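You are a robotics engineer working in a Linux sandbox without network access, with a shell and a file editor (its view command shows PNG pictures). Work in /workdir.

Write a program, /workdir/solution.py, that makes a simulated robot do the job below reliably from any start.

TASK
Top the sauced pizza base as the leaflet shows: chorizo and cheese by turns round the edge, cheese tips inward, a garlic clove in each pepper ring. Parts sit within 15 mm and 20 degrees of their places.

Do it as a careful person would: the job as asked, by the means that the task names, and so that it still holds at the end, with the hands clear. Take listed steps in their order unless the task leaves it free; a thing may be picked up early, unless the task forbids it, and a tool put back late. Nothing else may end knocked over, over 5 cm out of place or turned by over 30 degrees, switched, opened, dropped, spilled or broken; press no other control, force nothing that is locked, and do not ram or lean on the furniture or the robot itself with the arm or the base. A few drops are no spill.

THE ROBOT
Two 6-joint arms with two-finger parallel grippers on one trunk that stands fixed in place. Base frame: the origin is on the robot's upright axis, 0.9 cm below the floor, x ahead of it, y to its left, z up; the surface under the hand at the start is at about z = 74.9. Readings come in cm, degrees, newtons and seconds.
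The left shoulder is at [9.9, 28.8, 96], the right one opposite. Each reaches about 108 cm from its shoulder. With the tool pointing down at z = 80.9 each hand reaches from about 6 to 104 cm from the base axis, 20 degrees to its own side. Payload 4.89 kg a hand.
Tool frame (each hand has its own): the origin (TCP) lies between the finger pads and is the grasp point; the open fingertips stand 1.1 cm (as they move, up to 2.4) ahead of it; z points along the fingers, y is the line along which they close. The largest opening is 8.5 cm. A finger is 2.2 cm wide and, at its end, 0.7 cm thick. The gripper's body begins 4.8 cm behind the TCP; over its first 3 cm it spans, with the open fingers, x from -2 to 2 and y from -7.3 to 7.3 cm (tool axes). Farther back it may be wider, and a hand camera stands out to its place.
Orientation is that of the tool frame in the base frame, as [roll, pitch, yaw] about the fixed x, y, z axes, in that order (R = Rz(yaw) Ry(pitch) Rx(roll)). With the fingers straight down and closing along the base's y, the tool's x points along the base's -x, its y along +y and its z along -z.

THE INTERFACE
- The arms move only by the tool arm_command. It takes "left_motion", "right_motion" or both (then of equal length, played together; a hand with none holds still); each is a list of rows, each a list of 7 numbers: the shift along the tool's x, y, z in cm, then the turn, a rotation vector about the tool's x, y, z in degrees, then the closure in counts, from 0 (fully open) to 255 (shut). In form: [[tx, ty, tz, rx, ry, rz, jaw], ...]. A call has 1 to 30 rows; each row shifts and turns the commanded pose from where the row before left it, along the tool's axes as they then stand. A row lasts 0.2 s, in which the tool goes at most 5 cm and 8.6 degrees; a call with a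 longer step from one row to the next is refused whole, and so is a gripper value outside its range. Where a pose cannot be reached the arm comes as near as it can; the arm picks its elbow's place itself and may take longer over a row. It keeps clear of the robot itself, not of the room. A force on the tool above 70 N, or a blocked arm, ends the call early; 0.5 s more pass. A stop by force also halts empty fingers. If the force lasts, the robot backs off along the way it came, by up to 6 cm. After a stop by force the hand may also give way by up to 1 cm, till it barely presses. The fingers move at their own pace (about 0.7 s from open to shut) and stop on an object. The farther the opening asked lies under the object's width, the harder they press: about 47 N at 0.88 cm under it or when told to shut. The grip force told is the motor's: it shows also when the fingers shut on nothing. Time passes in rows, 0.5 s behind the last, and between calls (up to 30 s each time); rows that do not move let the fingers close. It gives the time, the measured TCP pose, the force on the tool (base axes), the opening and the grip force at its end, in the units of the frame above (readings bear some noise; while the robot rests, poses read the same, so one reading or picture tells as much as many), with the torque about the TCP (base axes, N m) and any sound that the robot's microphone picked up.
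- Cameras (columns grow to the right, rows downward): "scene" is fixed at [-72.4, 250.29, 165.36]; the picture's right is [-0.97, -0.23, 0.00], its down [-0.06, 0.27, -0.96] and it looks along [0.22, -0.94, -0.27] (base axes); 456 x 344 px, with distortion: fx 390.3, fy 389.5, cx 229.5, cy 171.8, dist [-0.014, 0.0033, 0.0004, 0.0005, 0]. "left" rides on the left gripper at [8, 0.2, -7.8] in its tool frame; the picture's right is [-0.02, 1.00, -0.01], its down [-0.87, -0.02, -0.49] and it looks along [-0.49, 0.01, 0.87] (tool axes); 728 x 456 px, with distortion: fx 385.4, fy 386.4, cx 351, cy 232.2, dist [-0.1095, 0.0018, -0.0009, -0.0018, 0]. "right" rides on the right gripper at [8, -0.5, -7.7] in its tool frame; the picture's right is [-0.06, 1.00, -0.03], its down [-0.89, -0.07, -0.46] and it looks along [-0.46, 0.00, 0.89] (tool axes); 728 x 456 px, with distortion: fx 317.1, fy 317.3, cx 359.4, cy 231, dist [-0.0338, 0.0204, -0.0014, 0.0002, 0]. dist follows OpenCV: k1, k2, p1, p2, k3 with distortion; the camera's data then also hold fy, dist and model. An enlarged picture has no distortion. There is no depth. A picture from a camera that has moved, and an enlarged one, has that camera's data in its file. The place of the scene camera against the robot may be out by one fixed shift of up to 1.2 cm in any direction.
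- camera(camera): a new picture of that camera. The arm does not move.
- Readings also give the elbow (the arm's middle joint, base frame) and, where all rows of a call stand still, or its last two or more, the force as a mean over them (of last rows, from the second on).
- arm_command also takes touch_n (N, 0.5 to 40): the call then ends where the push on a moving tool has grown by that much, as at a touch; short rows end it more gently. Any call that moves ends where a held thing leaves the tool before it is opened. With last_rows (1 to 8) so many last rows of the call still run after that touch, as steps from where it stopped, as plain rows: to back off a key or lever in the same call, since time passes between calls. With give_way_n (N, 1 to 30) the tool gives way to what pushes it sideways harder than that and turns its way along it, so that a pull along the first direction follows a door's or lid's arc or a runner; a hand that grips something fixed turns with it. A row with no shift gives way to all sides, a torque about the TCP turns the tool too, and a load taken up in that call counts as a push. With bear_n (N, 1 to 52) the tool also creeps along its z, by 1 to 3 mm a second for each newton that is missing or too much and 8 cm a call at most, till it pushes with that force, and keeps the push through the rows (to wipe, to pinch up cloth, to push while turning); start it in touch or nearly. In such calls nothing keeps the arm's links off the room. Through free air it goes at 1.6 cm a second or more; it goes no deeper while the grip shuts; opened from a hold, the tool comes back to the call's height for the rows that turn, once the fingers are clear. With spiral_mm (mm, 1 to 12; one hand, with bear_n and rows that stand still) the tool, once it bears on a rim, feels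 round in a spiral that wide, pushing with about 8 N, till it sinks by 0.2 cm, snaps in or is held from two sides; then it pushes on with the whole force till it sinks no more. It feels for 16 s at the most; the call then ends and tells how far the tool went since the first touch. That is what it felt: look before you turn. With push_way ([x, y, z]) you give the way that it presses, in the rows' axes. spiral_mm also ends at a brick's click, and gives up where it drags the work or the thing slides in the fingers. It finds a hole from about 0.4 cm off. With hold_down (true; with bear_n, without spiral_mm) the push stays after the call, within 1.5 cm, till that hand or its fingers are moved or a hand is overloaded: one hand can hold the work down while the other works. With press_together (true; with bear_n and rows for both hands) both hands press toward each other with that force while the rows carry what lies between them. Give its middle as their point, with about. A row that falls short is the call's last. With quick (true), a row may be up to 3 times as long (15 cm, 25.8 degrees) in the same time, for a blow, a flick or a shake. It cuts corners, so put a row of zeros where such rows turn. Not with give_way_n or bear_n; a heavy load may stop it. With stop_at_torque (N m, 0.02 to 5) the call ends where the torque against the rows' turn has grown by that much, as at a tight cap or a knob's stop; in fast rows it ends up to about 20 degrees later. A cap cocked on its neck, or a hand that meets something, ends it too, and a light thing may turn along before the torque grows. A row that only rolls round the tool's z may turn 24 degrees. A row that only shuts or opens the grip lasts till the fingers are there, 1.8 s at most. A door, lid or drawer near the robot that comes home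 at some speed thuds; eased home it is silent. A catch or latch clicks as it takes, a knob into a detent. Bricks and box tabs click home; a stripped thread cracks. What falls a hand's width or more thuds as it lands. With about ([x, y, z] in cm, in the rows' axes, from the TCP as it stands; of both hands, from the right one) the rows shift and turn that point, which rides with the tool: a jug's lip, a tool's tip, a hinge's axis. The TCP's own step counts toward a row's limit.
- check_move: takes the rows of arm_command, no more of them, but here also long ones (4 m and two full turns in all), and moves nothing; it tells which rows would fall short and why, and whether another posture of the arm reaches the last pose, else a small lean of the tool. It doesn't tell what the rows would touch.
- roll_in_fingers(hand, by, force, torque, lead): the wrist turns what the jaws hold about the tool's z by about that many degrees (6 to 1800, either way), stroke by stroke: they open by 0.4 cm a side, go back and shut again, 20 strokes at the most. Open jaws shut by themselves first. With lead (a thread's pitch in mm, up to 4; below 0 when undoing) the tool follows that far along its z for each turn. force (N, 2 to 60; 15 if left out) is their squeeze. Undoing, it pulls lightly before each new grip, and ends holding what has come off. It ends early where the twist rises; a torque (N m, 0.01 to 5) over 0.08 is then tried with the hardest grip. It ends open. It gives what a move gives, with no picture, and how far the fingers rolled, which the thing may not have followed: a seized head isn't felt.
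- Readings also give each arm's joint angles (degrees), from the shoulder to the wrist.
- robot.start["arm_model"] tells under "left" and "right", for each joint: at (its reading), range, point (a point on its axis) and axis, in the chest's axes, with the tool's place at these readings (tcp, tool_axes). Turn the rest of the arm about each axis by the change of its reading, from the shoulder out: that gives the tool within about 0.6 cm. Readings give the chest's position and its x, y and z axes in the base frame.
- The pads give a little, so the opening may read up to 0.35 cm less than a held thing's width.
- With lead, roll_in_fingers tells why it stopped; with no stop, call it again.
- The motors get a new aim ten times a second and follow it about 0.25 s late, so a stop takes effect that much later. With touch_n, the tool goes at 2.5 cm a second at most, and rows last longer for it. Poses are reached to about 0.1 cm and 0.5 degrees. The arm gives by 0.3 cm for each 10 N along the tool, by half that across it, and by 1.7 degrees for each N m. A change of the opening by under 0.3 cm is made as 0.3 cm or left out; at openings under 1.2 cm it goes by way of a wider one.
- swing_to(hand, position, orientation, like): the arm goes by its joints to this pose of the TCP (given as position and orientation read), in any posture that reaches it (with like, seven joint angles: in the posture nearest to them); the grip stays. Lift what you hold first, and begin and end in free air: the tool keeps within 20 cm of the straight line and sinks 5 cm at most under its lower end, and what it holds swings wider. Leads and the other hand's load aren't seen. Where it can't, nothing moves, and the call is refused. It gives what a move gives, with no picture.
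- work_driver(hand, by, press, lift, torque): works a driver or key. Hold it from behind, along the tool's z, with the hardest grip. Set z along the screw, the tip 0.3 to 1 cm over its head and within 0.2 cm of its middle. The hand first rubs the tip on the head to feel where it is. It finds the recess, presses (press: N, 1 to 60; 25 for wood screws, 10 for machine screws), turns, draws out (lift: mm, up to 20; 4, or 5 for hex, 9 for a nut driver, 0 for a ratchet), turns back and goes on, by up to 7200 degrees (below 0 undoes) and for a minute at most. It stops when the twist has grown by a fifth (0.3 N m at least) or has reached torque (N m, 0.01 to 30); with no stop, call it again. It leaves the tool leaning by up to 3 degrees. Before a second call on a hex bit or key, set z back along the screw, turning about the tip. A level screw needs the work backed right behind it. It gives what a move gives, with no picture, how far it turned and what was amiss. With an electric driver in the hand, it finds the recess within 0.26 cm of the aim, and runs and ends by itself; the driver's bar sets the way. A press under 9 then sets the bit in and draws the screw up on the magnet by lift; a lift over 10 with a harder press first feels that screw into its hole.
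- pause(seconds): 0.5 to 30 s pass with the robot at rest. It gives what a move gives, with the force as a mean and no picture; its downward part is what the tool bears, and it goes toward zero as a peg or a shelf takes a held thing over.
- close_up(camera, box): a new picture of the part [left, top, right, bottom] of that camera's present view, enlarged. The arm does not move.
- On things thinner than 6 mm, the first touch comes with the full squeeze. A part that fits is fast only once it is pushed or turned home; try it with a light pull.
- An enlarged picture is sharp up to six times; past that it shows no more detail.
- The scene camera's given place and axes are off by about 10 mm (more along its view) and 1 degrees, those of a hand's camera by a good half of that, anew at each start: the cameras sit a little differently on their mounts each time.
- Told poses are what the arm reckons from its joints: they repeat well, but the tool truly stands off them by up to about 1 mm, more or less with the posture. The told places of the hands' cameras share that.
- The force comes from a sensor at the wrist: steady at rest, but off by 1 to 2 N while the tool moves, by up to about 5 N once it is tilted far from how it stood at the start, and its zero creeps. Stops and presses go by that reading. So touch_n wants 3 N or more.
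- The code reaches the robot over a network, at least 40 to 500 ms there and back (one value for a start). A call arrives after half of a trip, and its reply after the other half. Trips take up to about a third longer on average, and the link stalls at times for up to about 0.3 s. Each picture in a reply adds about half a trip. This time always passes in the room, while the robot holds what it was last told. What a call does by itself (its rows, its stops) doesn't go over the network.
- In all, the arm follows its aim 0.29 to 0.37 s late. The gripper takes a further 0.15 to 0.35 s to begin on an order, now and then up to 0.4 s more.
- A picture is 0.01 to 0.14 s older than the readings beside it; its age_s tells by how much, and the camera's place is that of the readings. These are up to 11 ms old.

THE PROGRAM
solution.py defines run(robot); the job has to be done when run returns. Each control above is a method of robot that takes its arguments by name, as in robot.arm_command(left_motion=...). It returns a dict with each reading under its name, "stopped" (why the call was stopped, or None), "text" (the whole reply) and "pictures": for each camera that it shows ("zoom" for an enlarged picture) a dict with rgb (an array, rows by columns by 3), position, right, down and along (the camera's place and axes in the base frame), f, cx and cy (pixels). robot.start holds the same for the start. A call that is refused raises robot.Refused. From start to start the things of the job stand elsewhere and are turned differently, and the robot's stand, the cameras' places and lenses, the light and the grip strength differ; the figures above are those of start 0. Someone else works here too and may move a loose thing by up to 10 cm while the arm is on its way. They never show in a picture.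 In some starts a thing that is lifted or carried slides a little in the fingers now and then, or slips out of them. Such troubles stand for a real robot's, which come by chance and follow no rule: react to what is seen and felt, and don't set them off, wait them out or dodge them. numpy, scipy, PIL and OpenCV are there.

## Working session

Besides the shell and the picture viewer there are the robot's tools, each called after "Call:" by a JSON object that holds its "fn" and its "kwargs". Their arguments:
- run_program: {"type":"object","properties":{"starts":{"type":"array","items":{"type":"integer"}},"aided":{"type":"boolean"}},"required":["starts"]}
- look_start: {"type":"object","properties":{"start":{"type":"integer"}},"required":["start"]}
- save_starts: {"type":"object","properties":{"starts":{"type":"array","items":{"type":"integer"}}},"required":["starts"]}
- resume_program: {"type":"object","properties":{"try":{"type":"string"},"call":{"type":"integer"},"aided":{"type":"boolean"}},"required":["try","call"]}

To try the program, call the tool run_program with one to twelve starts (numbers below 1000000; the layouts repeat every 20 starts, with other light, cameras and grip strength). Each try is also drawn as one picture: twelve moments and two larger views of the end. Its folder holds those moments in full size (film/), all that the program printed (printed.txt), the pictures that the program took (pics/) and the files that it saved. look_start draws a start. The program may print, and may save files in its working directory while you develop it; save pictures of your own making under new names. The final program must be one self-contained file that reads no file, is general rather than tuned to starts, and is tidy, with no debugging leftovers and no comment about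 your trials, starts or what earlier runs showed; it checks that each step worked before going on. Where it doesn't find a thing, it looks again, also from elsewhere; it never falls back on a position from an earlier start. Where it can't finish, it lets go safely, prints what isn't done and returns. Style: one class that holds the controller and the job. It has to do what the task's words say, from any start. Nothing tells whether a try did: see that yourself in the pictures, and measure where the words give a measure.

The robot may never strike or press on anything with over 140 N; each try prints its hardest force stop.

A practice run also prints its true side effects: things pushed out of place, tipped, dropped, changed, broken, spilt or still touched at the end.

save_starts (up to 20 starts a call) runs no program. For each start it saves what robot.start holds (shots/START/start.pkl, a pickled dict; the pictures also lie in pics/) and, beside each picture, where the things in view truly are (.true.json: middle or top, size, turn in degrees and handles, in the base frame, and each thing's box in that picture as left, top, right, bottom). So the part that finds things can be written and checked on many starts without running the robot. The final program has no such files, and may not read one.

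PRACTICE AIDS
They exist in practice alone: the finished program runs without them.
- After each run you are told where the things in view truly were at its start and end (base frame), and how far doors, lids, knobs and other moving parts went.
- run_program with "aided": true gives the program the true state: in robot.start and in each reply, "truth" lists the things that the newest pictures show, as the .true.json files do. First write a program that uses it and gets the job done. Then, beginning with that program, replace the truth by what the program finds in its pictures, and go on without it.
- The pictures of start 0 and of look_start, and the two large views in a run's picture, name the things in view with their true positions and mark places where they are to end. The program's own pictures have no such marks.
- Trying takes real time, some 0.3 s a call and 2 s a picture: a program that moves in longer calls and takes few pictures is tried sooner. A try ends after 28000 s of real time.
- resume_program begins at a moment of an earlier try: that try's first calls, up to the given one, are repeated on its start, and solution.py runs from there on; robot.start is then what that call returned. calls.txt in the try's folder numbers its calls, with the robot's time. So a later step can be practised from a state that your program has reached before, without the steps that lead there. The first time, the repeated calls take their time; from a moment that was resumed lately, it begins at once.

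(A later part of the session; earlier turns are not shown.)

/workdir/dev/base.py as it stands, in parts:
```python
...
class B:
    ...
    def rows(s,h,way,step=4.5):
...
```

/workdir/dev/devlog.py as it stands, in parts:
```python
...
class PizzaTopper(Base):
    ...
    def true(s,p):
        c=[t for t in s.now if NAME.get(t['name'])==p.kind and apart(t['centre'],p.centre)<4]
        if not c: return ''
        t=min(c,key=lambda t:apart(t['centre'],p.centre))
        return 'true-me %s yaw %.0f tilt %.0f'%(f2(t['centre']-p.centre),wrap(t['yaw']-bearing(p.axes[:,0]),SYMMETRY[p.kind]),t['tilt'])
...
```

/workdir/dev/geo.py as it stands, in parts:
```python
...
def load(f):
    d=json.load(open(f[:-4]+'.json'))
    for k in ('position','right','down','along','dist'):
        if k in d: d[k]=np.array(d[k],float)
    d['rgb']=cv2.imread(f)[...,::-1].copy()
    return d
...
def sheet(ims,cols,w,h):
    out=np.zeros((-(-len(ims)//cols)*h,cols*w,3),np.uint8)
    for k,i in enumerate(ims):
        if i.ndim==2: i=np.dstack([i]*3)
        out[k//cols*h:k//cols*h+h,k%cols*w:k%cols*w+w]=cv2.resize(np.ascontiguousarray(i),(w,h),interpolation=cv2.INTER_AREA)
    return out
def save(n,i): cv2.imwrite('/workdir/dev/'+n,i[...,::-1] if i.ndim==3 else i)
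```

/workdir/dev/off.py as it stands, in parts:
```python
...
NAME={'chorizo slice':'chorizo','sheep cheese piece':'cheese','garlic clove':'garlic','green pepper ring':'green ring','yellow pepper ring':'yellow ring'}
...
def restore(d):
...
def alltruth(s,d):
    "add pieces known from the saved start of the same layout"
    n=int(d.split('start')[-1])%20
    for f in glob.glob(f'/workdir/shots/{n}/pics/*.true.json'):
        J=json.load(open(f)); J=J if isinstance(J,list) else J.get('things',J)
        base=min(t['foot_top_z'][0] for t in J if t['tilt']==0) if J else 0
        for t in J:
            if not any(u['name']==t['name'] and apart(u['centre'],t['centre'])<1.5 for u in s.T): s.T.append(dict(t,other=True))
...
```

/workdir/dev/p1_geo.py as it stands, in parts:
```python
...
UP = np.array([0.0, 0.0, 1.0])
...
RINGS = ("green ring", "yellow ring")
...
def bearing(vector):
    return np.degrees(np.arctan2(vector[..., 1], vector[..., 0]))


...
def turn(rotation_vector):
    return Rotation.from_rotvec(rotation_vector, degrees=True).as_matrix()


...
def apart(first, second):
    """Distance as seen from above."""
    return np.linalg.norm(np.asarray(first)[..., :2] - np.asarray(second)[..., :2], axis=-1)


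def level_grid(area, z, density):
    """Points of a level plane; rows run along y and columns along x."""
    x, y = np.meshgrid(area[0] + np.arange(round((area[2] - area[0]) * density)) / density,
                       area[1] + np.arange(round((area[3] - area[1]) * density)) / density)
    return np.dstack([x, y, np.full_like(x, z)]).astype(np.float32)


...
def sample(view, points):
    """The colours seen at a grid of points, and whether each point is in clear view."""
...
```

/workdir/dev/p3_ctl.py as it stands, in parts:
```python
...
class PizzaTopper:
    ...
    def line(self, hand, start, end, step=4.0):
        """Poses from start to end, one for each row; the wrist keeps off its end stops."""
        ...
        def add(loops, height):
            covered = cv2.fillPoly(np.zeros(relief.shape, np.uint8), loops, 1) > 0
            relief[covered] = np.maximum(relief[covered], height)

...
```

```bash
cd /workdir; for s in 2 3 4 13; do echo == $s; grep -E "TEST|FREE|left the tool" runs/011_start$s/log.txt | sed -e 's/^\[[0-9\/]*\] //' -e 's/TEST//' -e 's/STOP.*/LEFT/' -e 's/ lean 0//' | awk '/FREE/{print;next} /lifted|LEFT/{printf " %s",$0; if(/lifted/)print ""; next} {s=""; for(i=1;i<=NF-4;i++) s=s" "$i; printf "%s %s",s,$NF}' | cut -c1-300; done
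```

```text
== 2
FREE left 6.0:0.05/0.0 5.5:-0.07/0.0 5.0:-0.07/0.1 4.5:-0.06/0.0 4.0:-0.08/0.0 3.5:-0.07/0.0 3.0:-0.07/0.0 2.5:0.03/0.0 2.0:0.05/0.0 1.4:0.03/0.0 2.0:0.05/0.0 2.5:0.03/0.0 3.0:-0.07/0.1 3.5:-0.07/0.1 4.0:-0.08/0.1 4.5:-0.06/0.1 5.0:-0.07/0.1 5.5:-0.07/0.2 6.0:0.05/0.1
FREE right 6.0:0.05/0.0 5.5:-0.11/0.1 5.0:-0.07/0.1 4.5:-0.10/0.1 4.0:-0.08/0.0 3.5:-0.09/0.1 3.0:-0.07/0.0 2.5:0.03/0.0 2.0:0.00/0.0 1.4:0.01/0.0 2.0:0.00/0.0 2.5:0.03/0.1 3.0:-0.07/0.1 3.5:-0.09/0.2 4.0:-0.08/0.1 4.5:-0.10/0.1 5.0:-0.07/0.1 5.5:-0.11/0.1 6.0:0.05/0.0
 chorizo left dir 90 w 3.61 d 0.05 from 0.60 1.10:0.02/0.6 2.20:0.02/0.1 3.30:0.02/0.3 7.80:0.02/0.4    lifted 4.5 tilt 0 0.02/0.3
 chorizo left dir 75 w 3.60 d -0.03 from 0.60 1.30:-0.04/0.5 2.40:-0.04/0.9 3.50:-0.04/0.6 8.00:-0.04/1.2    lifted 4.5 tilt 0 -0.04/0.5
 chorizo left dir 105 w 3.60 d -0.10 from 0.60 1.30:-0.17/1.0 2.40:-0.17/1.3 3.60:-0.17/1.0 8.00:-0.17/1.4    lifted 4.5 tilt 0 -0.17/1.0
 chorizo left dir 45 w 3.60 d -0.20 from 0.60 1.20:-0.19/1.7 2.30:-0.19/1.4 3.50:-0.19/1.6 7.90:-0.19/1.7    lifted 4.5 tilt 0 -0.19/1.4
 chorizo left dir 135 w 3.60 d -0.10 from 0.25 1.50:-0.17/1.4 2.60:-0.17/1.6 3.70:-0.17/0.8 8.20:-0.17/1.2    lifted 4.6 tilt 0 -0.17/1.0
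 chorizo left dir 75 w 3.60 d -0.10 from 1.50 1.40:-0.12/1.5 2.60:-0.12/1.5 3.70:-0.12/0.9 8.10:-0.12/0.7    lifted 4.5 tilt 0 -0.12/1.3
 green ring right dir 0 w 4.99 d 0.20 from 0.60 1.60:0.14/0.1 2.70:0.14/0.0 3.80:0.14/0.2 8.40:0.14/0.1    lifted 0.0 tilt 0 0.14/0.1
 green ring left dir 0 w 4.99 d 0.10 from 0.60 1.00:0.05/0.1 2.10:0.05/0.0 3.30:0.05/0.1 7.70:0.05/0.1    lifted 0.0 tilt 0 0.05/0.0
 yellow ring right dir 0 w 4.99 d 0.00 from 0.60 1.30:0.14/7.2 2.50:0.14/7.4 3.70:0.14/7.6 8.10:0.14/6.9    lifted 4.4 tilt 0 0.14/7.3
 yellow ring left dir 90 w 4.99 d -0.10 from 0.60 1.40:0.05/13.5 2.50:0.05/13.4 3.70:0.05/12.8 8.10:0.05/13.5    lifted 0.0 tilt 0 0.05/12.8
 cheese right dir 0 w 3.85 d -0.05 from 0.60 1.30:0.00/3.4 2.40:0.00/3.7 3.60:0.00/3.7 8.10:0.00/3.5    lifted 4.5 tilt 0 0.00/3.7
 cheese right dir 0 w 3.85 d -0.14 from 0.60 1.20:-0.04/8.9 2.30:-0.04/9.4 3.40:-0.04/8.9 7.90:-0.04/8.7    lifted 4.5 tilt 0 -0.04/9.3
 cheese right dir 0 lean 15 w 3.85 d -0.30 from 0.60 1.40:-0.04/23.2 2.60:-0.04/23.0 3.70:-0.04/23.2 8.10:-0.04/23.0    lifted 4.5 tilt 0 -0.04/23.3
 garlic right dir 90 w 1.48 d -0.20 from 0.60 1.30:-0.05/3.7 2.40:-0.05/3.4 3.50:-0.05/3.1 8.00:-0.05/3.4    lifted 4.6 tilt 0 -0.05/3.5
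== 3
FREE left 6.0:0.05/0.0 5.5:-0.06/0.1 5.0:-0.09/0.0 4.5:-0.05/0.0 4.0:-0.08/0.0 3.5:-0.06/0.0 3.0:-0.05/0.0 2.5:0.06/0.0 2.0:0.03/0.0 1.4:0.04/0.1 2.0:0.03/0.0 2.5:0.06/0.1 3.0:-0.05/0.0 3.5:-0.06/0.0 4.0:-0.08/0.1 4.5:-0.05/0.1 5.0:-0.09/0.0 5.5:-0.06/0.1 6.0:0.05/0.1
FREE right 6.0:0.05/0.1 5.5:-0.06/0.0 5.0:-0.09/0.0 4.5:-0.05/0.1 4.0:-0.08/0.1 3.5:-0.06/0.0 3.0:-0.08/0.0 2.5:0.02/0.1 2.0:0.03/0.0 1.4:0.04/0.1 2.0:0.03/0.0 2.5:0.02/0.0 3.0:-0.08/0.0 3.5:-0.06/0.0 4.0:-0.08/0.1 4.5:-0.05/0.0 5.0:-0.09/0.0 5.5:-0.06/0.1 6.0:0.05/0.0
 chorizo left dir 45 w 3.60 d 0.05 from 0.60 1.30:0.04/0.1 2.70:0.04/0.1 4.00:0.04/0.1 9.50:0.04/0.1    lifted 0.1 tilt 0 0.04/0.1
 chorizo left dir 105 w 3.60 d -0.03 from 0.60 1.60:-0.07/0.0 2.90:-0.07/0.1 4.20:-0.07/0.1 9.60:-0.07/0.1    lifted -0.0 tilt 0 -0.07/0.0
   LEFT chorizo left dir 105 w 3.60 d -0.10 from 0.60 2.00:-0.07/0.8 3.40:-0.07/1.3 4.70:-0.07/0.8 10.10:-0.07/0.9    lifted 4.5 tilt 0 -0.07/1.5
 chorizo left dir 75 w 3.60 d -0.20 from 0.60 1.40:-0.16/3.1 2.80:-0.16/2.6 4.10:-0.16/3.3 9.40:-0.16/3.1    lifted 4.4 tilt 0 -0.16/3.2
 chorizo left dir 135 w 3.60 d -0.10 from 0.25 1.70:-0.13/2.2 3.10:-0.13/2.2 4.40:-0.13/1.8 9.90:-0.13/2.3    lifted 4.4 tilt 0 -0.13/1.9
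 chorizo left dir 75 w 3.60 d -0.10 from 1.50 1.50:-0.07/1.1 2.90:-0.07/2.1 4.20:-0.07/2.1 9.50:-0.07/1.5   LEFT    lifted 0.1 tilt 0 -0.16/0.1
 green ring right dir 90 w 4.99 d 0.20 from 0.60 1.80:0.21/1.0 3.10:0.21/1.0 4.40:0.21/0.8 9.70:0.21/0.9    lifted 4.4 tilt 0 0.21/1.8
 green ring left dir 90 w 4.99 d 0.10 from 0.60 1.50:0.05/0.1 2.90:0.05/0.0 4.30:0.05/0.1 9.60:0.05/0.0    lifted -0.1 tilt 0 0.05/0.0
 yellow ring right dir 135 w 5.30 d 0.00 from 0.60 1.50:-0.06/0.0 2.80:-0.06/0.1 4.20:-0.06/0.0 9.50:-0.06/0.0    lifted 1.1 tilt 0 -0.06/0.1
 yellow ring left dir 90 w 4.99 d -0.10 from 0.60 1.40:-0.08/2.4 2.80:-0.08/3.1 4.10:-0.08/1.8 9.40:-0.08/2.6    lifted 4.4 tilt 0 -0.08/2.2
 cheese right dir 0 w 3.85 d -0.05 from 0.60 1.40:-0.05/1.6 2.80:-0.05/1.4 4.10:-0.05/2.2 9.40:-0.05/1.7    lifted 4.4 tilt 0 -0.05/1.5
 cheese right dir 0 w 3.85 d -0.14 from 0.60 2.30:-0.05/4.2 3.60:-0.05/3.6 5.00:-0.05/3.8 10.40:-0.05/3.9    lifted 4.4 tilt 0 -0.05/4.4
 cheese right dir 0 lean 15 w 3.85 d -0.30 from 0.60 1.50:-0.38/0.2 2.80:-0.38/0.7 4.20:-0.38/0.5 9.50:-0.38/0.1    lifted 0.0 tilt 0 -0.41/0.0
 garlic right dir 90 w 1.48 d -0.20 from 0.60 1.50:-0.04/3.1 2.90:-0.04/2.8 4.20:-0.04/3.1 9.50:-0.04/3.4    lifted 4.5 tilt 1 -0.04/2.8
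== 4
FREE left 6.0:0.05/0.0 5.5:-0.07/0.1 5.0:-0.07/0.0 4.5:-0.05/0.0 4.0:-0.08/0.0 3.5:-0.06/0.1 3.0:-0.09/0.1 2.5:0.02/0.1 2.0:0.04/0.2 1.4:0.03/0.1 2.0:0.04/0.1 2.5:0.02/0.1 3.0:-0.09/0.1 3.5:-0.06/0.2 4.0:-0.08/0.0 4.5:-0.05/0.0 5.0:-0.07/0.1 5.5:-0.07/0.0 6.0:0.05/0.1
FREE right 6.0:0.05/0.0 5.5:-0.07/0.0 5.0:-0.07/0.1 4.5:-0.05/0.1 4.0:-0.08/0.1 3.5:-0.06/0.1 3.0:-0.09/0.0 2.5:0.02/0.1 2.0:0.04/0.2 1.4:0.03/0.0 2.0:0.04/0.0 2.5:0.02/0.1 3.0:-0.09/0.1 3.5:-0.06/0.1 4.0:-0.08/0.1 4.5:-0.05/0.1 5.0:-0.07/0.1 5.5:-0.07/0.0 6.0:0.05/0.0
 chorizo left dir 45 w 3.54 d 0.05 from 0.60 1.60:-0.01/0.1 3.20:-0.01/0.0 4.90:-0.01/0.0 11.30:-0.01/0.0    lifted -0.0 tilt 0 -0.01/0.1
 chorizo left dir 105 w 3.54 d -0.03 from 0.60 1.60:-0.10/1.3 3.20:-0.10/0.5 4.80:-0.10/1.1 11.30:-0.10/1.0    lifted 4.4 tilt 0 -0.10/0.4
 chorizo left dir 150 w 3.55 d -0.10 from 0.60 1.30:-0.30/0.6 3.00:-0.30/1.0 4.60:-0.30/0.2 11.10:-0.30/0.5    lifted 4.5 tilt 0 -0.30/0.8
 chorizo left dir 120 w 3.55 d -0.20 from 0.60 1.50:-0.27/0.8 3.20:-0.27/1.2 4.80:-0.27/0.0 11.30:-0.27/0.9    lifted 4.4 tilt 0 -0.27/0.6
   LEFT chorizo left dir 120 w 3.55 d -0.10 from 0.25 1.80:-0.27/1.1 3.40:-0.27/1.1 5.10:-0.30/1.2 11.60:-0.27/0.8    lifted 4.4 tilt 0 -0.27/0.5
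 chorizo left dir 105 w 3.54 d -0.10 from 1.50 1.50:-0.15/0.4 3.10:-0.15/0.6 4.80:-0.15/0.6 11.20:-0.15/0.8    lifted 4.5 tilt 0 -0.15/1.0
 green ring left dir 90 w 4.91 d 0.20 from 0.60 1.40:0.16/0.1 3.00:0.16/0.1 4.60:0.16/0.2 11.10:0.16/0.0    lifted -0.1 tilt 0 0.16/0.0
 green ring left dir 90 w 4.91 d 0.10 from 0.60 1.40:0.05/0.9 3.00:0.05/1.1 4.60:0.05/1.7 11.10:0.05/1.7    lifted 4.3 tilt 0 0.05/1.3
 yellow ring right dir 90 w 4.91 d 0.00 from 0.60 1.30:-0.04/2.3 3.00:-0.04/1.8 4.60:-0.04/2.3 11.10:-0.04/2.0    lifted -0.1 tilt 0 -0.04/2.6
 yellow ring left dir 90 w 4.91 d -0.10 from 0.60 1.50:-0.12/2.7 3.20:-0.12/2.4 4.80:-0.12/1.7 11.30:-0.12/1.7    lifted 4.2 tilt 0 -0.12/1.7
 cheese right dir 0 w 3.78 d -0.05 from 0.60 1.40:-0.03/5.1 3.00:-0.03/4.8 4.60:-0.03/5.7 11.10:-0.03/4.8    lifted 4.3 tilt 0 -0.03/4.9
 cheese right dir 0 w 3.78 d -0.14 from 0.60 2.40:-0.03/7.6 4.10:-0.03/7.3 5.70:-0.03/7.0 12.20:-0.03/7.2    lifted 4.4 tilt 0 -0.03/7.2
 cheese right dir 0 w 3.78 d -0.30 from 0.60 1.50:-0.06/15.6 3.20:-0.06/16.2 4.80:-0.06/15.3 11.30:-0.06/16.0    lifted 4.4 tilt 0 -0.06/15.6
 garlic right dir 90 w 1.46 d -0.20 from 0.60 1.60:-0.06/2.6 3.20:-0.06/2.4 4.90:-0.06/2.8 11.30:-0.06/1.9    lifted 4.4 tilt 0 -0.06/1.6
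== 13
FREE left 6.0:0.04/0.0 5.5:-0.05/0.0 5.0:-0.08/0.1 4.5:-0.06/0.0 4.0:-0.08/0.0 3.5:-0.10/0.0 3.0:-0.08/0.0 2.5:0.02/0.1 2.0:0.00/0.1 1.4:0.00/0.2 2.0:0.00/0.1 2.5:0.02/0.1 3.0:-0.08/0.0 3.5:-0.10/0.0 4.0:-0.08/0.0 4.5:-0.06/0.0 5.0:-0.08/0.2 5.5:-0.05/0.0 6.0:0.04/0.0
FREE right 6.0:0.00/0.0 5.5:-0.10/0.0 5.0:-0.08/0.1 4.5:-0.10/0.1 4.0:-0.08/0.1 3.5:-0.10/0.1 3.0:-0.08/0.1 2.5:0.02/0.1 2.0:0.00/0.0 1.4:0.00/0.0 2.0:0.00/0.1 2.5:0.02/0.1 3.0:0.00/0.1 3.5:-0.10/0.0 4.0:-0.08/0.0 4.5:-0.10/0.1 5.0:-0.08/0.1 5.5:-0.10/0.0 6.0:0.00/0.0
 chorizo left dir 75 lean 15 w 3.35 d 0.05 from 0.60 1.10:-0.00/0.7 2.40:-0.00/1.1 3.70:-0.00/0.9 8.80:-0.00/1.0    lifted 4.5 tilt 0 -0.00/1.1
 chorizo left dir 105 w 3.35 d -0.03 from 0.60 1.30:-0.00/0.5 2.60:-0.00/0.9 3.90:-0.00/0.9 9.00:-0.00/0.7    lifted 4.5 tilt 0 -0.00/1.0
 chorizo left dir 120 w 3.36 d -0.10 from 0.60 1.20:-0.11/0.6 2.50:-0.11/0.6 3.70:-0.11/0.5 8.90:-0.11/1.1    lifted 4.5 tilt 0 -0.11/0.3
 chorizo left dir 135 w 3.35 d -0.20 from 0.60 1.10:-0.27/2.3 2.40:-0.27/1.0 3.70:-0.27/1.1 8.80:-0.27/1.3    lifted 4.4 tilt 0 -0.27/1.3
 chorizo left dir 90 w 3.36 d -0.10 from 0.25 1.60:-0.24/1.0 2.90:-0.24/1.1 4.10:-0.24/1.1 9.20:-0.24/1.0    lifted 4.4 tilt 0 -0.24/1.2
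 chorizo left dir 135 w 3.35 d -0.10 from 1.50 1.60:-0.10/0.6 2.90:-0.10/0.3 4.10:-0.10/0.9 9.20:-0.10/0.6    lifted 4.5 tilt 0 -0.10/0.7
 green ring right dir 0 w 4.65 d 0.20 from 0.60 1.40:0.19/0.1 2.70:0.19/0.0 4.00:0.19/0.0 9.10:0.19/0.1    lifted -0.2 tilt 0 0.19/0.0
 green ring left dir 90 w 4.65 d 0.10 from 0.60 1.50:0.02/2.5 2.80:0.02/2.9 4.10:0.02/2.4 9.20:0.02/3.1    lifted 4.4 tilt 0 0.02/3.2
 yellow ring right dir 90 w 4.65 d 0.00 from 0.60 1.40:0.02/2.6 2.60:0.02/2.9 3.90:0.02/2.7 9.00:0.02/3.5    lifted 4.3 tilt 0 0.02/3.2
   LEFT yellow ring left dir 90 w 4.65 d -0.10 from 0.60 1.90:-0.17/0.0 3.10:-0.17/0.1 4.40:-0.17/0.0 9.50:-0.17/0.0    lifted -0.2 tilt 0 -0.17/0.1
 cheese right dir 0 w 3.59 d -0.05 from 0.60 1.40:-0.03/0.9 2.60:-0.03/1.6 3.90:-0.03/1.2 9.20:-0.03/1.2    lifted 4.4 tilt 0 -0.03/1.4
 cheese right dir 0 w 3.59 d -0.14 from 0.60 1.30:-0.07/4.0 2.60:-0.07/4.1 3.90:-0.07/4.6 9.00:-0.07/3.9    lifted 4.4 tilt 0 -0.07/3.9
 cheese right dir 0 w 3.59 d -0.30 from 0.60 1.30:-0.07/9.6 2.60:-0.07/8.6 3.90:-0.07/9.2 9.00:-0.07/8.9    lifted 4.3 tilt 0 -0.07/9.2
 garlic left dir 90 w 1.38 d -0.20 from 0.60 2.40:-0.02/3.1 3.70:-0.02/2.7 4.90:-0.02/2.8 10.10:-0.02/2.4    lifted 4.4 tilt 0 -0.02/3.2
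```

```bash
cd /workdir/dev; cat > t13.py <<'E'
from off import *
ims=[]
for n in (2,3,4,13):
    s=restore(f'/workdir/runs/011_start{n}')
    for kind,d,op,p,pick,i1,i2 in s.rec:
        if kind in RINGS or (kind=='chorizo' and (d==-.2 or op==.25)) or (kind=='cheese' and d==-.3):
            v=s.view(s.log[i2]); a=bearing(pick[1][:,1])
            g=level_grid((-3.3,-3.3,3.3,3.3),0,30)@turn(UP*a).T+p.centre+UP*.42
            im=np.ascontiguousarray(sample(v,g)[0].astype(np.uint8))
            r=(2.5 if kind in RINGS else 1.83)*s.pizza.scale
            cv2.putText(im,'%d %s %.2f'%(n,kind[:3],d),(2,12),0,.45,(0,0,255))
            for x in (-r,r): cv2.line(im,(int(99+30*x),80),(int(99+30*x),118),(0,0,255)); cv2.line(im,(80,int(99+30*x)),(118,int(99+30*x)),(0,0,255))
            ims.append(im)
save('t.png',sheet(ims,7,198,198))
E
python3 t13.py
```

```text
(no output)
```

View /workdir/dev/t.png

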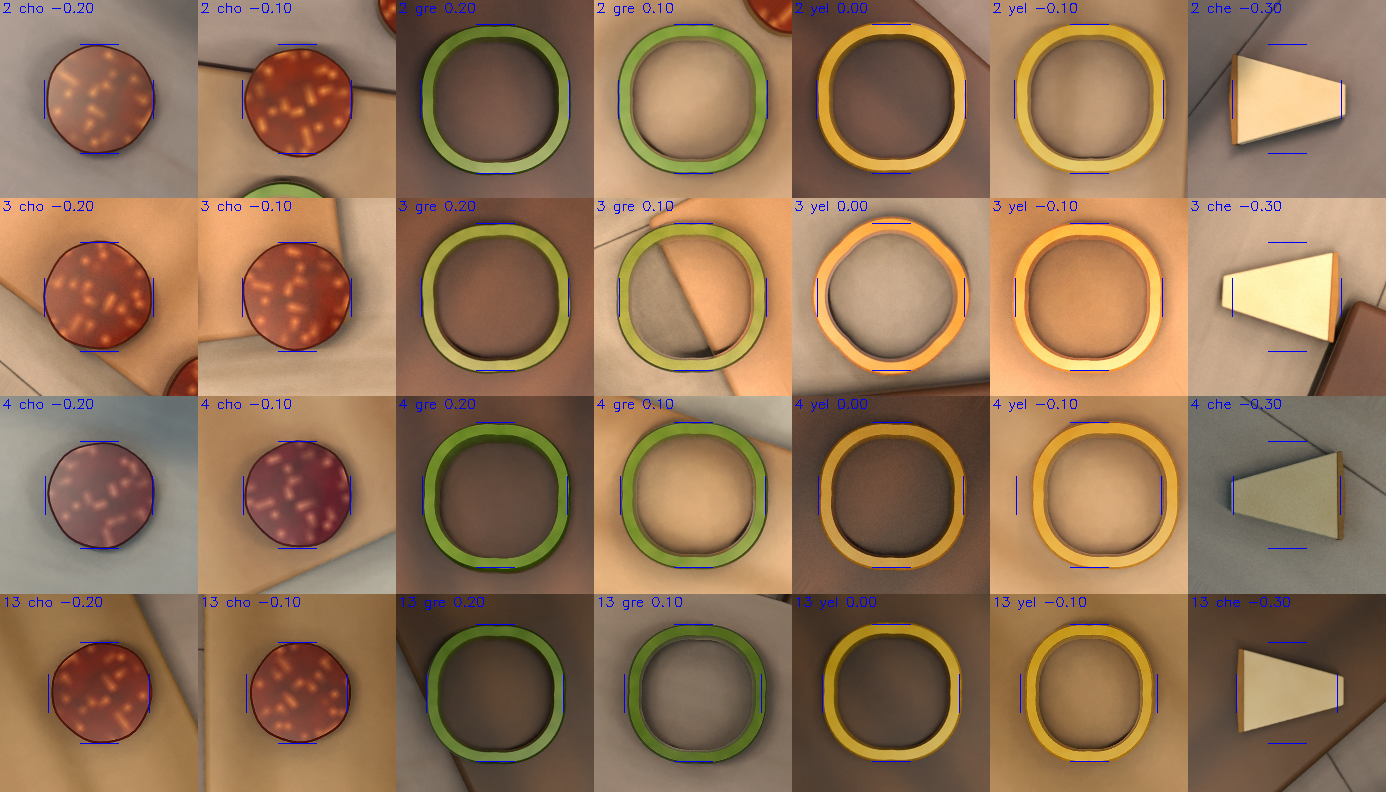

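```bash
cd /workdir/dev; cat > t14.py <<'E'
from off import *
import re
for n in (2,3,4,13):
    s=restore(f'/workdir/runs/011_start{n}')
    L=[l for l in open(f'/workdir/runs/011_start{n}/log.txt') if 'TEST' in l and 'ring' in l]
    for (kind,d,op,p,pick,i1,i2),l in zip([r for r in s.rec if r[0] in RINGS],L):
        t=min([t for t in s.T if NAME.get(t['name'])==kind],key=lambda t:apart(t['centre'],p.centre))
        t2=min([t for t in s.log[i2]['truth'] if NAME.get(t['name'])==kind],key=lambda t:apart(t['centre'],p.centre))
        t1=min([t for t in s.log[i1]['truth'] if NAME.get(t['name'])==kind],key=lambda t:apart(t['centre'],p.centre))
        print(n,'k %.3f'%s.pizza.scale,t['size'],'rel dir %.0f'%((bearing(pick[1][:,1])-t['yaw'])%180),'turned',t2['yaw']-t['yaw'],'lift',np.subtract(t1['centre'],p.centre),'d',d,l.split()[-1])
import collections
c=collections.defaultdict(set)
for n in range(20):
    for f in glob.glob(f'/workdir/shots/{n}/pics/*.true.json'):
        J=json.load(open(f)); J=J if isinstance(J,list) else J.get('things',J)
        for t in J: c[n].add((t['name'][:6],tuple(t['size'])))
    print(n,sorted(x for x in c[n] if x[0] in('choriz','green ','sheep ','garlic','sauced')))
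E
python3 t14.py
```

```text
2 k 0.987 [5.3, 5.0, 0.9] rel dir 90 turned 0.0 lift [-0.06 -0.05  0.01] d 0.2 8.40:0.14/0.1
2 k 0.987 [5.3, 5.0, 0.9] rel dir 90 turned -132.0 lift [ -8.56 -58.61   0.01] d 0.1 7.70:0.05/0.1
2 k 0.987 [5.3, 5.0, 0.9] rel dir 0 turned -1.0 lift [-0.    0.    4.41] d 0.0 8.10:0.14/6.9
2 k 0.987 [5.3, 5.0, 0.9] rel dir 0 turned 37.0 lift [  0.08 -59.57   0.01] d -0.1 8.10:0.05/13.5
3 k 0.986 [5.3, 5.0, 0.9] rel dir 3 turned 0.0 lift [-0.05  0.09  4.43] d 0.2 9.70:0.21/0.9
3 k 0.986 [5.3, 5.0, 0.9] rel dir 91 turned 0.0 lift [-0.02 -0.02 -0.07] d 0.1 9.60:0.05/0.0
3 k 0.986 [5.3, 5.0, 0.9] rel dir 159 turned 0.0 lift [-6.26 71.25  1.13] d 0.0 9.50:-0.06/0.0
3 k 0.986 [5.3, 5.0, 0.9] rel dir 88 turned 0.0 lift [-0.06 -0.05  4.43] d -0.1 9.40:-0.08/2.6
4 k 0.970 [5.2, 4.9, 0.9] rel dir 88 turned 0.0 lift [-0.02  0.09 -0.06] d 0.2 11.10:0.16/0.0
4 k 0.970 [5.2, 4.9, 0.9] rel dir 180 turned 0.0 lift [-0.16  0.01  4.34] d 0.1 11.10:0.05/1.7
4 k 0.970 [5.2, 4.9, 0.9] rel dir 177 turned -1.0 lift [-6.02 54.09 -0.06] d 0.0 11.10:-0.04/2.0
4 k 0.970 [5.2, 4.9, 0.9] rel dir 89 turned -1.0 lift [-0.05  0.07  4.24] d -0.1 11.30:-0.12/1.7
13 k 0.919 [4.9, 4.7, 0.9] rel dir 89 turned 0.0 lift [-0.07 -0.05 -0.16] d 0.2 9.10:0.19/0.1
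13 k 0.919 [4.9, 4.7, 0.9] rel dir 178 turned 0.0 lift [-0.06  0.04  4.44] d 0.1 9.20:0.02/3.1
13 k 0.919 [4.9, 4.7, 0.9] rel dir 178 turned -1.0 lift [-0.09 -0.02  4.34] d 0.0 9.00:0.02/3.5
13 k 0.919 [4.9, 4.7, 0.9] rel dir 90 turned 0.0 lift [ -4.33 -53.87  -0.16] d -0.1 9.50:-0.17/0.0
0 [('choriz', (3.8, 3.8, 0.8)), ('garlic', (2.6, 1.5, 1.2)), ('green ', (5.5, 5.2, 0.9)), ('sheep ', (4.0, 3.2, 0.9))]
1 [('choriz', (3.7, 3.7, 0.8)), ('garlic', (2.6, 1.5, 1.2)), ('green ', (5.3, 5.1, 0.9)), ('sheep ', (3.9, 3.1, 0.9))]
2 [('choriz', (3.7, 3.7, 0.8)), ('garlic', (2.5, 1.5, 1.2)), ('green ', (5.3, 5.0, 0.9)), ('sheep ', (3.8, 3.1, 0.9))]
3 [('choriz', (3.7, 3.7, 0.8)), ('garlic', (2.5, 1.5, 1.2)), ('green ', (5.3, 5.0, 0.9)), ('sheep ', (3.8, 3.0, 0.9))]
4 [('choriz', (3.6, 3.6, 0.8)), ('garlic', (2.5, 1.4, 1.2)), ('green ', (5.2, 4.9, 0.9)), ('sheep ', (3.8, 3.0, 0.9))]
5 [('choriz', (3.8, 3.8, 0.8)), ('garlic', (2.7, 1.5, 1.2)), ('green ', (5.5, 5.2, 1.0)), ('sheep ', (4.0, 3.2, 1.0))]
6 [('choriz', (3.7, 3.7, 0.8)), ('green ', (5.3, 5.1, 0.9)), ('sauced', (29.9, 29.9, 3.3)), ('sheep ', (3.9, 3.1, 0.9))]
7 [('choriz', (3.6, 3.6, 0.8)), ('garlic', (2.5, 1.4, 1.2)), ('green ', (5.2, 5.0, 0.9)), ('sheep ', (3.8, 3.0, 0.9))]
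8 [('choriz', (3.6, 3.6, 0.8)), ('garlic', (2.5, 1.4, 1.2)), ('green ', (5.2, 4.9, 0.9)), ('sheep ', (3.8, 3.0, 0.9))]
9 [('choriz', (3.8, 3.8, 0.9)), ('garlic', (2.7, 1.5, 1.2)), ('green ', (5.5, 5.3, 1.0)), ('sheep ', (4.0, 3.2, 1.0))]
10 [('choriz', (3.8, 3.8, 0.8)), ('garlic', (2.6, 1.5, 1.2)), ('green ', (5.5, 5.2, 0.9)), ('sheep ', (4.0, 3.1, 0.9))]
11 [('choriz', (3.6, 3.6, 0.8)), ('garlic', (2.5, 1.4, 1.2)), ('green ', (5.2, 5.0, 0.9)), ('sheep ', (3.8, 3.0, 0.9))]
12 [('choriz', (3.7, 3.7, 0.8)), ('garlic', (2.6, 1.5, 1.2)), ('green ', (5.4, 5.1, 0.9)), ('sheep ', (3.9, 3.1, 0.9))]
13 [('choriz', (3.4, 3.4, 0.8)), ('garlic', (2.4, 1.4, 1.1)), ('green ', (4.9, 4.7, 0.9)), ('sheep ', (3.6, 2.8, 0.9))]
14 [('choriz', (3.4, 3.4, 0.8)), ('garlic', (2.4, 1.4, 1.1)), ('green ', (4.9, 4.7, 0.9)), ('sheep ', (3.6, 2.9, 0.9))]
15 [('choriz', (3.7, 3.7, 0.8)), ('garlic', (2.6, 1.5, 1.2)), ('green ', (5.3, 5.1, 0.9)), ('sheep ', (3.9, 3.1, 0.9))]
16 [('choriz', (3.4, 3.4, 0.7)), ('garlic', (2.3, 1.3, 1.1)), ('green ', (4.9, 4.6, 0.8)), ('sheep ', (3.5, 2.8, 0.8))]
17 [('choriz', (3.3, 3.3, 0.7)), ('garlic', (2.3, 1.3, 1.1)), ('green ', (4.8, 4.6, 0.8)), ('sheep ', (3.5, 2.8, 0.8))]
18 [('choriz', (3.8, 3.8, 0.8)), ('garlic', (2.6, 1.5, 1.2)), ('green ', (5.5, 5.2, 0.9)), ('sheep ', (4.0, 3.2, 0.9))]
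19 [('choriz', (3.4, 3.4, 0.7)), ('garlic', (2.3, 1.3, 1.1)), ('green ', (4.9, 4.6, 0.8)), ('sheep ', (3.5, 2.8, 0.8))]
```

```bash
cd /workdir; grep -E "TEST (cheese|yel)|left the" runs/011_start2/log.txt runs/011_start13/log.txt | cut -c1-120; sed -n 412,436p runs/011_start2/calls.txt | tr '\n' ';'; echo;  sed -n 356,375p runs/011_start13/calls.txt | tr '\n' ';'
```

```text
runs/011_start2/log.txt:[347/64] TEST yellow ring right dir 0 lean 0 w 4.99 d 0.00 from 0.60 1.30:0.14/7.2 2.50:0.14/7.4
runs/011_start2/log.txt:[375/68] TEST yellow ring left dir 90 lean 0 w 4.99 d -0.10 from 0.60 1.40:0.05/13.5 2.50:0.05/1
runs/011_start2/log.txt:[403/72] TEST cheese right dir 0 lean 0 w 3.85 d -0.05 from 0.60 1.30:0.00/3.4 2.40:0.00/3.7 3.6
runs/011_start2/log.txt:[430/76] TEST cheese right dir 0 lean 0 w 3.85 d -0.14 from 0.60 1.20:-0.04/8.9 2.30:-0.04/9.4 3
runs/011_start2/log.txt:[457/80] TEST cheese right dir 0 lean 15 w 3.85 d -0.30 from 0.60 1.40:-0.04/23.2 2.60:-0.04/23.
runs/011_start13/log.txt:[347/64] TEST yellow ring right dir 90 lean 0 w 4.65 d 0.00 from 0.60 1.40:0.02/2.6 2.60:0.02/2
runs/011_start13/log.txt:[363/68]   STOP stopped in row 1 (left hand): the held thing left the tool; the commanded pose 
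runs/011_start13/log.txt:[375/68] TEST yellow ring left dir 90 lean 0 w 4.65 d -0.10 from 0.60 1.90:-0.17/0.0 3.10:-0.17
runs/011_start13/log.txt:[403/72] TEST cheese right dir 0 lean 0 w 3.59 d -0.05 from 0.60 1.40:-0.03/0.9 2.60:-0.03/1.6 
runs/011_start13/log.txt:[430/76] TEST cheese right dir 0 lean 0 w 3.59 d -0.14 from 0.60 1.30:-0.07/4.0 2.60:-0.07/4.1 
runs/011_start13/log.txt:[457/80] TEST cheese right dir 0 lean 0 w 3.59 d -0.30 from 0.60 1.30:-0.07/9.6 2.60:-0.07/8.6 
412 620.0 s close_up;413 622.3 s arm_command;414 622.3 s close_up;415 626.5 s arm_command;416 631.0 s arm_command;417 632.7 s arm_command;418 633.9 s arm_command;419 634.0 s check_move;420 635.0 s pause;421 635.1 s check_move;422 636.1 s pause;423 636.2 s check_move;424 637.2 s pause;425 637.3 s check_move;426 638.4 s pause;427 638.4 s check_move;428 639.5 s pause;429 639.5 s check_move;430 640.6 s pause;431 642.9 s arm_command;432 642.9 s close_up;433 647.4 s arm_command;434 648.9 s arm_command;435 651.1 s arm_command;436 654.2 s arm_command;
356 584.4 s arm_command;357 584.5 s close_up;358 587.0 s arm_command;359 587.1 s close_up;360 591.1 s arm_command;361 595.7 s arm_command;362 597.5 s arm_command;363 599.4 s arm_command;364 599.5 s check_move;365 600.6 s pause;366 600.8 s check_move;367 601.9 s pause;368 602.0 s check_move;369 603.2 s pause;370 603.3 s check_move;371 604.5 s pause;372 604.6 s check_move;373 605.7 s pause;374 605.9 s check_move;375 607.0 s pause;
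```

```bash
cd /workdir; cat > solution.py <<'E'
import numpy as np
def run(robot):
    h='left'; w=4.65
    C=lambda g:255*(1-g/8.5)
    def show(r,t0): return '%.2f:%.2f/%.1f%s'%(r['clock']-t0,r[h+'_finger_gap'],r[h+'_grasp_force'],'S' if r['stopped'] else '')
    last=robot.start
    def go(rows,n):
        nonlocal last
        t0=last['clock']; r=robot.arm_command(left_motion=rows); o=[show(r,t0)]
        for i in range(n):
            r=robot.close_up(camera=h,box=[300,250,420,330]); o.append(show(r,t0))
        last=r; print(rows[-1][6],' '.join(o))
    r=robot.close_up(camera=h,box=[300,250,420,330]); print(r.keys(), r['text'][:400])
    go([[0.02,0,0,0,0,0,C(4.48)]],20)
    go([[-0.02,0,0,0,0,0,C(5.2)]],8)
    go([[0.02,0,0,0,0,0,C(4.48)]],20)
    print(robot.arm_command(left_motion=[[0,0,0,0,0,0,C(4.48)]])['text'])
E
```

```text
(no output)
```

Call:
{"fn": "resume_program", "kwargs": {"try": "011_start13", "call": 362}}

```text
start 13: the program crashed; ended at 600 s after 3 calls; force stops 0; side effects: basque ring yellow broken; the hand isn't clear of basque ring yellow; picture: runs/012_start13/film.png
truly, at the start (base frame, cm): chorizo slice middle [53.9, 29.8, 74.3], turned 75.0 degrees; sheep cheese piece middle [61.7, -31.2, 75.4], turned 126.0 degrees; chorizo slice middle [43.9, 38.3, 74.3], turned -99.0 degrees; sheep cheese piece middle [72.8, -15.0, 75.4], turned -149.0 degrees; chorizo slice middle [77.1, 41.3, 75.4], turned -122.0 degrees; sheep cheese piece middle [98.0, -23.3, 74.3], turned 2.0 degrees; chorizo slice middle [72.4, 26.6, 75.4], turned 40.0 degrees; sheep cheese piece middle [76.7, -38.9, 74.3], turned -34.0 degrees; chorizo slice middle [100.7, 35.2, 74.3], turned -157.0 degrees; chorizo slice middle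 [56.6, 23.4, 74.3], turned 175.0 degrees; sheep cheese piece middle [58.4, -13.0, 74.3], turned 106.0 degrees; green pepper ring middle [70.1, 53.2, 74.3], turned -106.0 degrees; garlic clove middle [90.5, 39.5, 75.6], turned 125.0 degrees; garlic clove middle [91.7, -18.1, 74.5], turned -168.0 degrees; green pepper ring middle [78.9, -32.6, 75.4], turned 16.0 degrees; garlic clove middle [88.6, 35.4, 75.6], turned -100.0 degrees
truly, at the end (base frame, cm): chorizo slice middle [53.8, 29.9, 74.3], turned 74.0 degrees; sheep cheese piece middle [61.7, -31.2, 75.4], turned 126.0 degrees; chorizo slice middle [43.9, 38.4, 74.3], turned -99.0 degrees; sheep cheese piece middle [72.8, -15.0, 75.4], turned -149.0 degrees; chorizo slice middle [77.1, 41.4, 75.4], turned -123.0 degrees; sheep cheese piece middle [98.0, -23.3, 74.3], turned 2.0 degrees; chorizo slice middle [72.4, 26.7, 75.4], turned 40.0 degrees; sheep cheese piece middle [76.7, -38.9, 74.3], turned -34.0 degrees; chorizo slice middle [100.7, 35.3, 74.3], turned -157.0 degrees; sheep cheese piece middle [95.4, -34.6, 74.3], turned -18.0 degrees; chorizo slice middle [56.6, 23.5, 74.3], turned 174.0 degrees; sheep cheese piece middle [58.4, -13.0, 74.3], turned 106.0 degrees; green pepper ring middle [70.1, 53.3, 74.3], turned -106.0 degrees; garlic clove middle [90.5, 39.5, 75.6], turned 125.0 degrees; green pepper ring middle [78.9, -32.6, 75.4], turned 16.0 degrees; garlic clove middle [88.6, 35.4, 75.6], turned -100.0 degrees
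dict_keys(['stopped', 'text', '5.63 times; it has an f, cx and cy of its own', 'pictures']) 5.63 times; it has an f, cx and cy of its own
Traceback (most recent call last):
  File "solution.py", line 14, in run
    go([[0.02,0,0,0,0,0,C(4.48)]],20)
    ~~^^^^^^^^^^^^^^^^^^^^^^^^^^^^^^^
  File "solution.py", line 11, in go
    r=robot.close_up(camera=h,box=[300,250,420,330]); o.append(show(r,t0))
                                                               ~~~~^^^^^^
  File "solution.py", line 5, in show
    def show(r,t0): return '%.2f:%.2f/%.1f%s'%(r['clock']-t0,r[h+'_finger_gap'],r[h+'_grasp_force'],'S' if r['stopped'] else '')
                                               ~^^^^^^^^^
KeyError: 'clock'
```

```bash
cd /workdir; cat > solution.py <<'E'
import numpy as np, cv2
def run(robot):
    h='left'; ims=[]
    C=lambda g:255*(1-g/8.5)
    def pic(): ims.append(cv2.resize(robot.close_up(camera=h,box=[220,230,490,400])['pictures']['zoom']['rgb'].astype(np.uint8),(364,228)))
    pic()
    r=robot.arm_command(left_motion=[[0.02,0,0,0,0,0,C(4.48)]]); print(r['text'][:900])
    for i in range(11): pic()
    r=robot.pause(seconds=.5); print(r['clock'],r['left_finger_gap'],r['left_grasp_force'],r['left_force'])
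    cv2.imwrite('series.png',np.vstack([np.hstack(ims[i:i+4]) for i in (0,4,8)])[...,::-1])
E
```

```text
(no output)
```

Call:
{"fn": "resume_program", "kwargs": {"try": "011_start13", "call": 362}}

```text
start 13: the program ran to its end; ended at 603 s after 14 calls; force stops 0; side effects: basque ring yellow broken; the hand isn't clear of basque ring yellow; picture: runs/013_start13/film.png
truly, at the start (base frame, cm): chorizo slice middle [53.9, 29.8, 74.3], turned 75.0 degrees; sheep cheese piece middle [61.7, -31.2, 75.4], turned 126.0 degrees; chorizo slice middle [43.9, 38.3, 74.3], turned -99.0 degrees; sheep cheese piece middle [72.8, -15.0, 75.4], turned -149.0 degrees; chorizo slice middle [77.1, 41.3, 75.4], turned -122.0 degrees; sheep cheese piece middle [98.0, -23.3, 74.3], turned 2.0 degrees; chorizo slice middle [72.4, 26.6, 75.4], turned 40.0 degrees; sheep cheese piece middle [76.7, -38.9, 74.3], turned -34.0 degrees; chorizo slice middle [100.7, 35.2, 74.3], turned -157.0 degrees; chorizo slice middle [56.6, 23.4, 74.3], turned 175.0 degrees; sheep cheese piece middle [58.4, -13.0, 74.3], turned 106.0 degrees; green pepper ring middle [70.1, 53.2, 74.3], turned -106.0 degrees; garlic clove middle [90.5, 39.5, 75.6], turned 125.0 degrees; garlic clove middle [91.7, -18.1, 74.5], turned -168.0 degrees; green pepper ring middle [78.9, -32.6, 75.4], turned 16.0 degrees; garlic clove middle [88.6, 35.4, 75.6], turned -100.0 degrees
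truly, at the end (base frame, cm): sheep cheese piece middle [61.7, -31.2, 75.4], turned 126.0 degrees; sheep cheese piece middle [72.8, -15.0, 75.4], turned -149.0 degrees; chorizo slice middle [77.0, 41.4, 75.4], turned -123.0 degrees; sheep cheese piece middle [98.0, -23.3, 74.3], turned 2.0 degrees; chorizo slice middle [72.4, 26.7, 75.4], turned 40.0 degrees; sheep cheese piece middle [76.7, -38.9, 74.3], turned -34.0 degrees; chorizo slice middle [100.7, 35.3, 74.3], turned -157.0 degrees; sheep cheese piece middle [95.4, -34.6, 74.3], turned -18.0 degrees; sheep cheese piece middle [58.4, -13.0, 74.3], turned 106.0 degrees; green pepper ring middle [70.1, 53.3, 74.3], turned -106.0 degrees; green pepper ring middle [78.9, -32.6, 75.4], turned 16.0 degrees; garlic clove middle [88.6, 35.4, 75.6], turned -100.0 degrees; yellow pepper ring middle [82.1, 32.4, 75.4], turned 34.0 degrees; maple topping board middle [77.1, 33.3, 74.5], turned -99.0 degrees; sauced pizza base middle [73.9, 4.8, 75.4], turned -139.0 degrees; leaflet middle [104.3, 7.0, 87.5], turned -91.0 degrees
clock: 599.5
left_position: [82.21, 32.46, 77.48]
left_orientation: [179.8, 0.1, -146.0]
left_force: [0.0, 0.3, 0.5]
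left_wrist_torque: [-0.04, -0.01, 0.0]
left_finger_gap: 4.48
left_grasp_force: 0.1
left_joint angles: [-2.8, 50.5, 0.0, 72.6, 123.0, 90.3, 31.1]
left_elbow: [38.8, 42.9, 123.09]
right_position: [42.0, -53.91, 106.03]
right_orientation: [-179.9, 0.1, 179.9]
right_force: [-0.2, -0.1, -0.2]
right_wrist_torque: [0.02, -0.03, 0.02]
right_finger_gap: 8.53
right_grasp_force: 0.0
right_joint angles: [-39.0, -18.2, 0.0, 117.2, 99.1, 90.0, -38.9]
right_elbow: [-3.9, -33.08, 136.4]
left joints allow a turn about the tool's z of: [200.0, -140.0]
chest position: [0.0, 0.0, 96.02]
chest axes: [[1.0, 0.0, 0.0], [0.0, 1.0, 0.0], [0.0, 0.0, 1.0]]
stopped in row 1 (left hand): the held thing left the tool; the commanded pose is now the measured one
603.1 4.48 0.0 [0.0, 0.6, 0.4]
```

View /workdir/runs/013_start13/series.png

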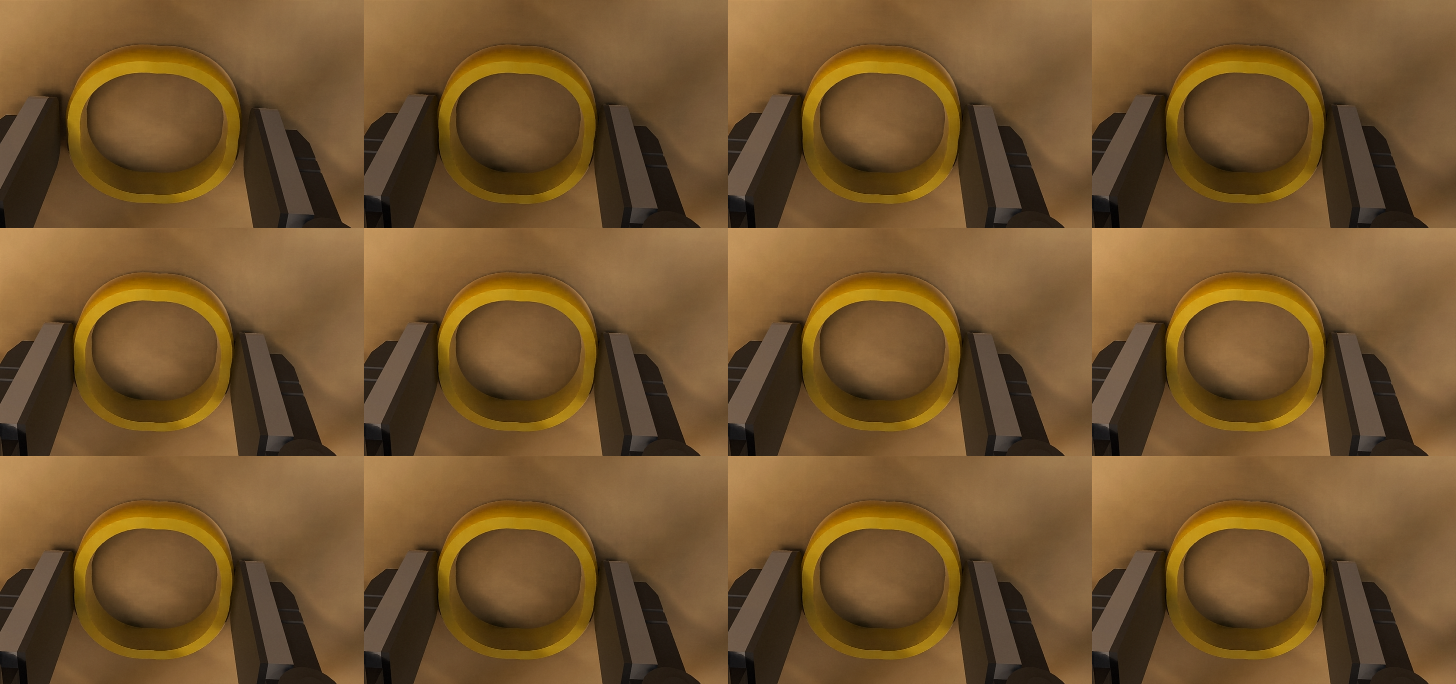

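```bash
cd /workdir; cat > solution.py <<'E'
import numpy as np, pickle
def run(robot):
    C=lambda g:255*(1-g/8.5); rng=np.random.default_rng(1); D=[]
    def go(rows): return robot.arm_command(left_motion=rows,right_motion=rows)
    for i in range(260):
        step=rng.choice([.33,.7]); n=int(rng.integers(1,7))
        r0=go([[-.3,0,0,0,0,0,C(4.5)],[0,0,0,0,0,0,C(4.5+step)]])
        r=go([[.3,0,0,0,0,0,C(4.5)]]+[[0,0,0,0,0,0,C(4.5)]]*n)
        for h in ('left','right'): D.append((step,n,r['clock']-r0['clock'],r0[h+'_finger_gap']-4.5,r[h+'_finger_gap']-4.5,r[h+'_grasp_force'],bool(r['stopped'])))
    np.save('D.npy',D)
E
```

```text
(no output)
```

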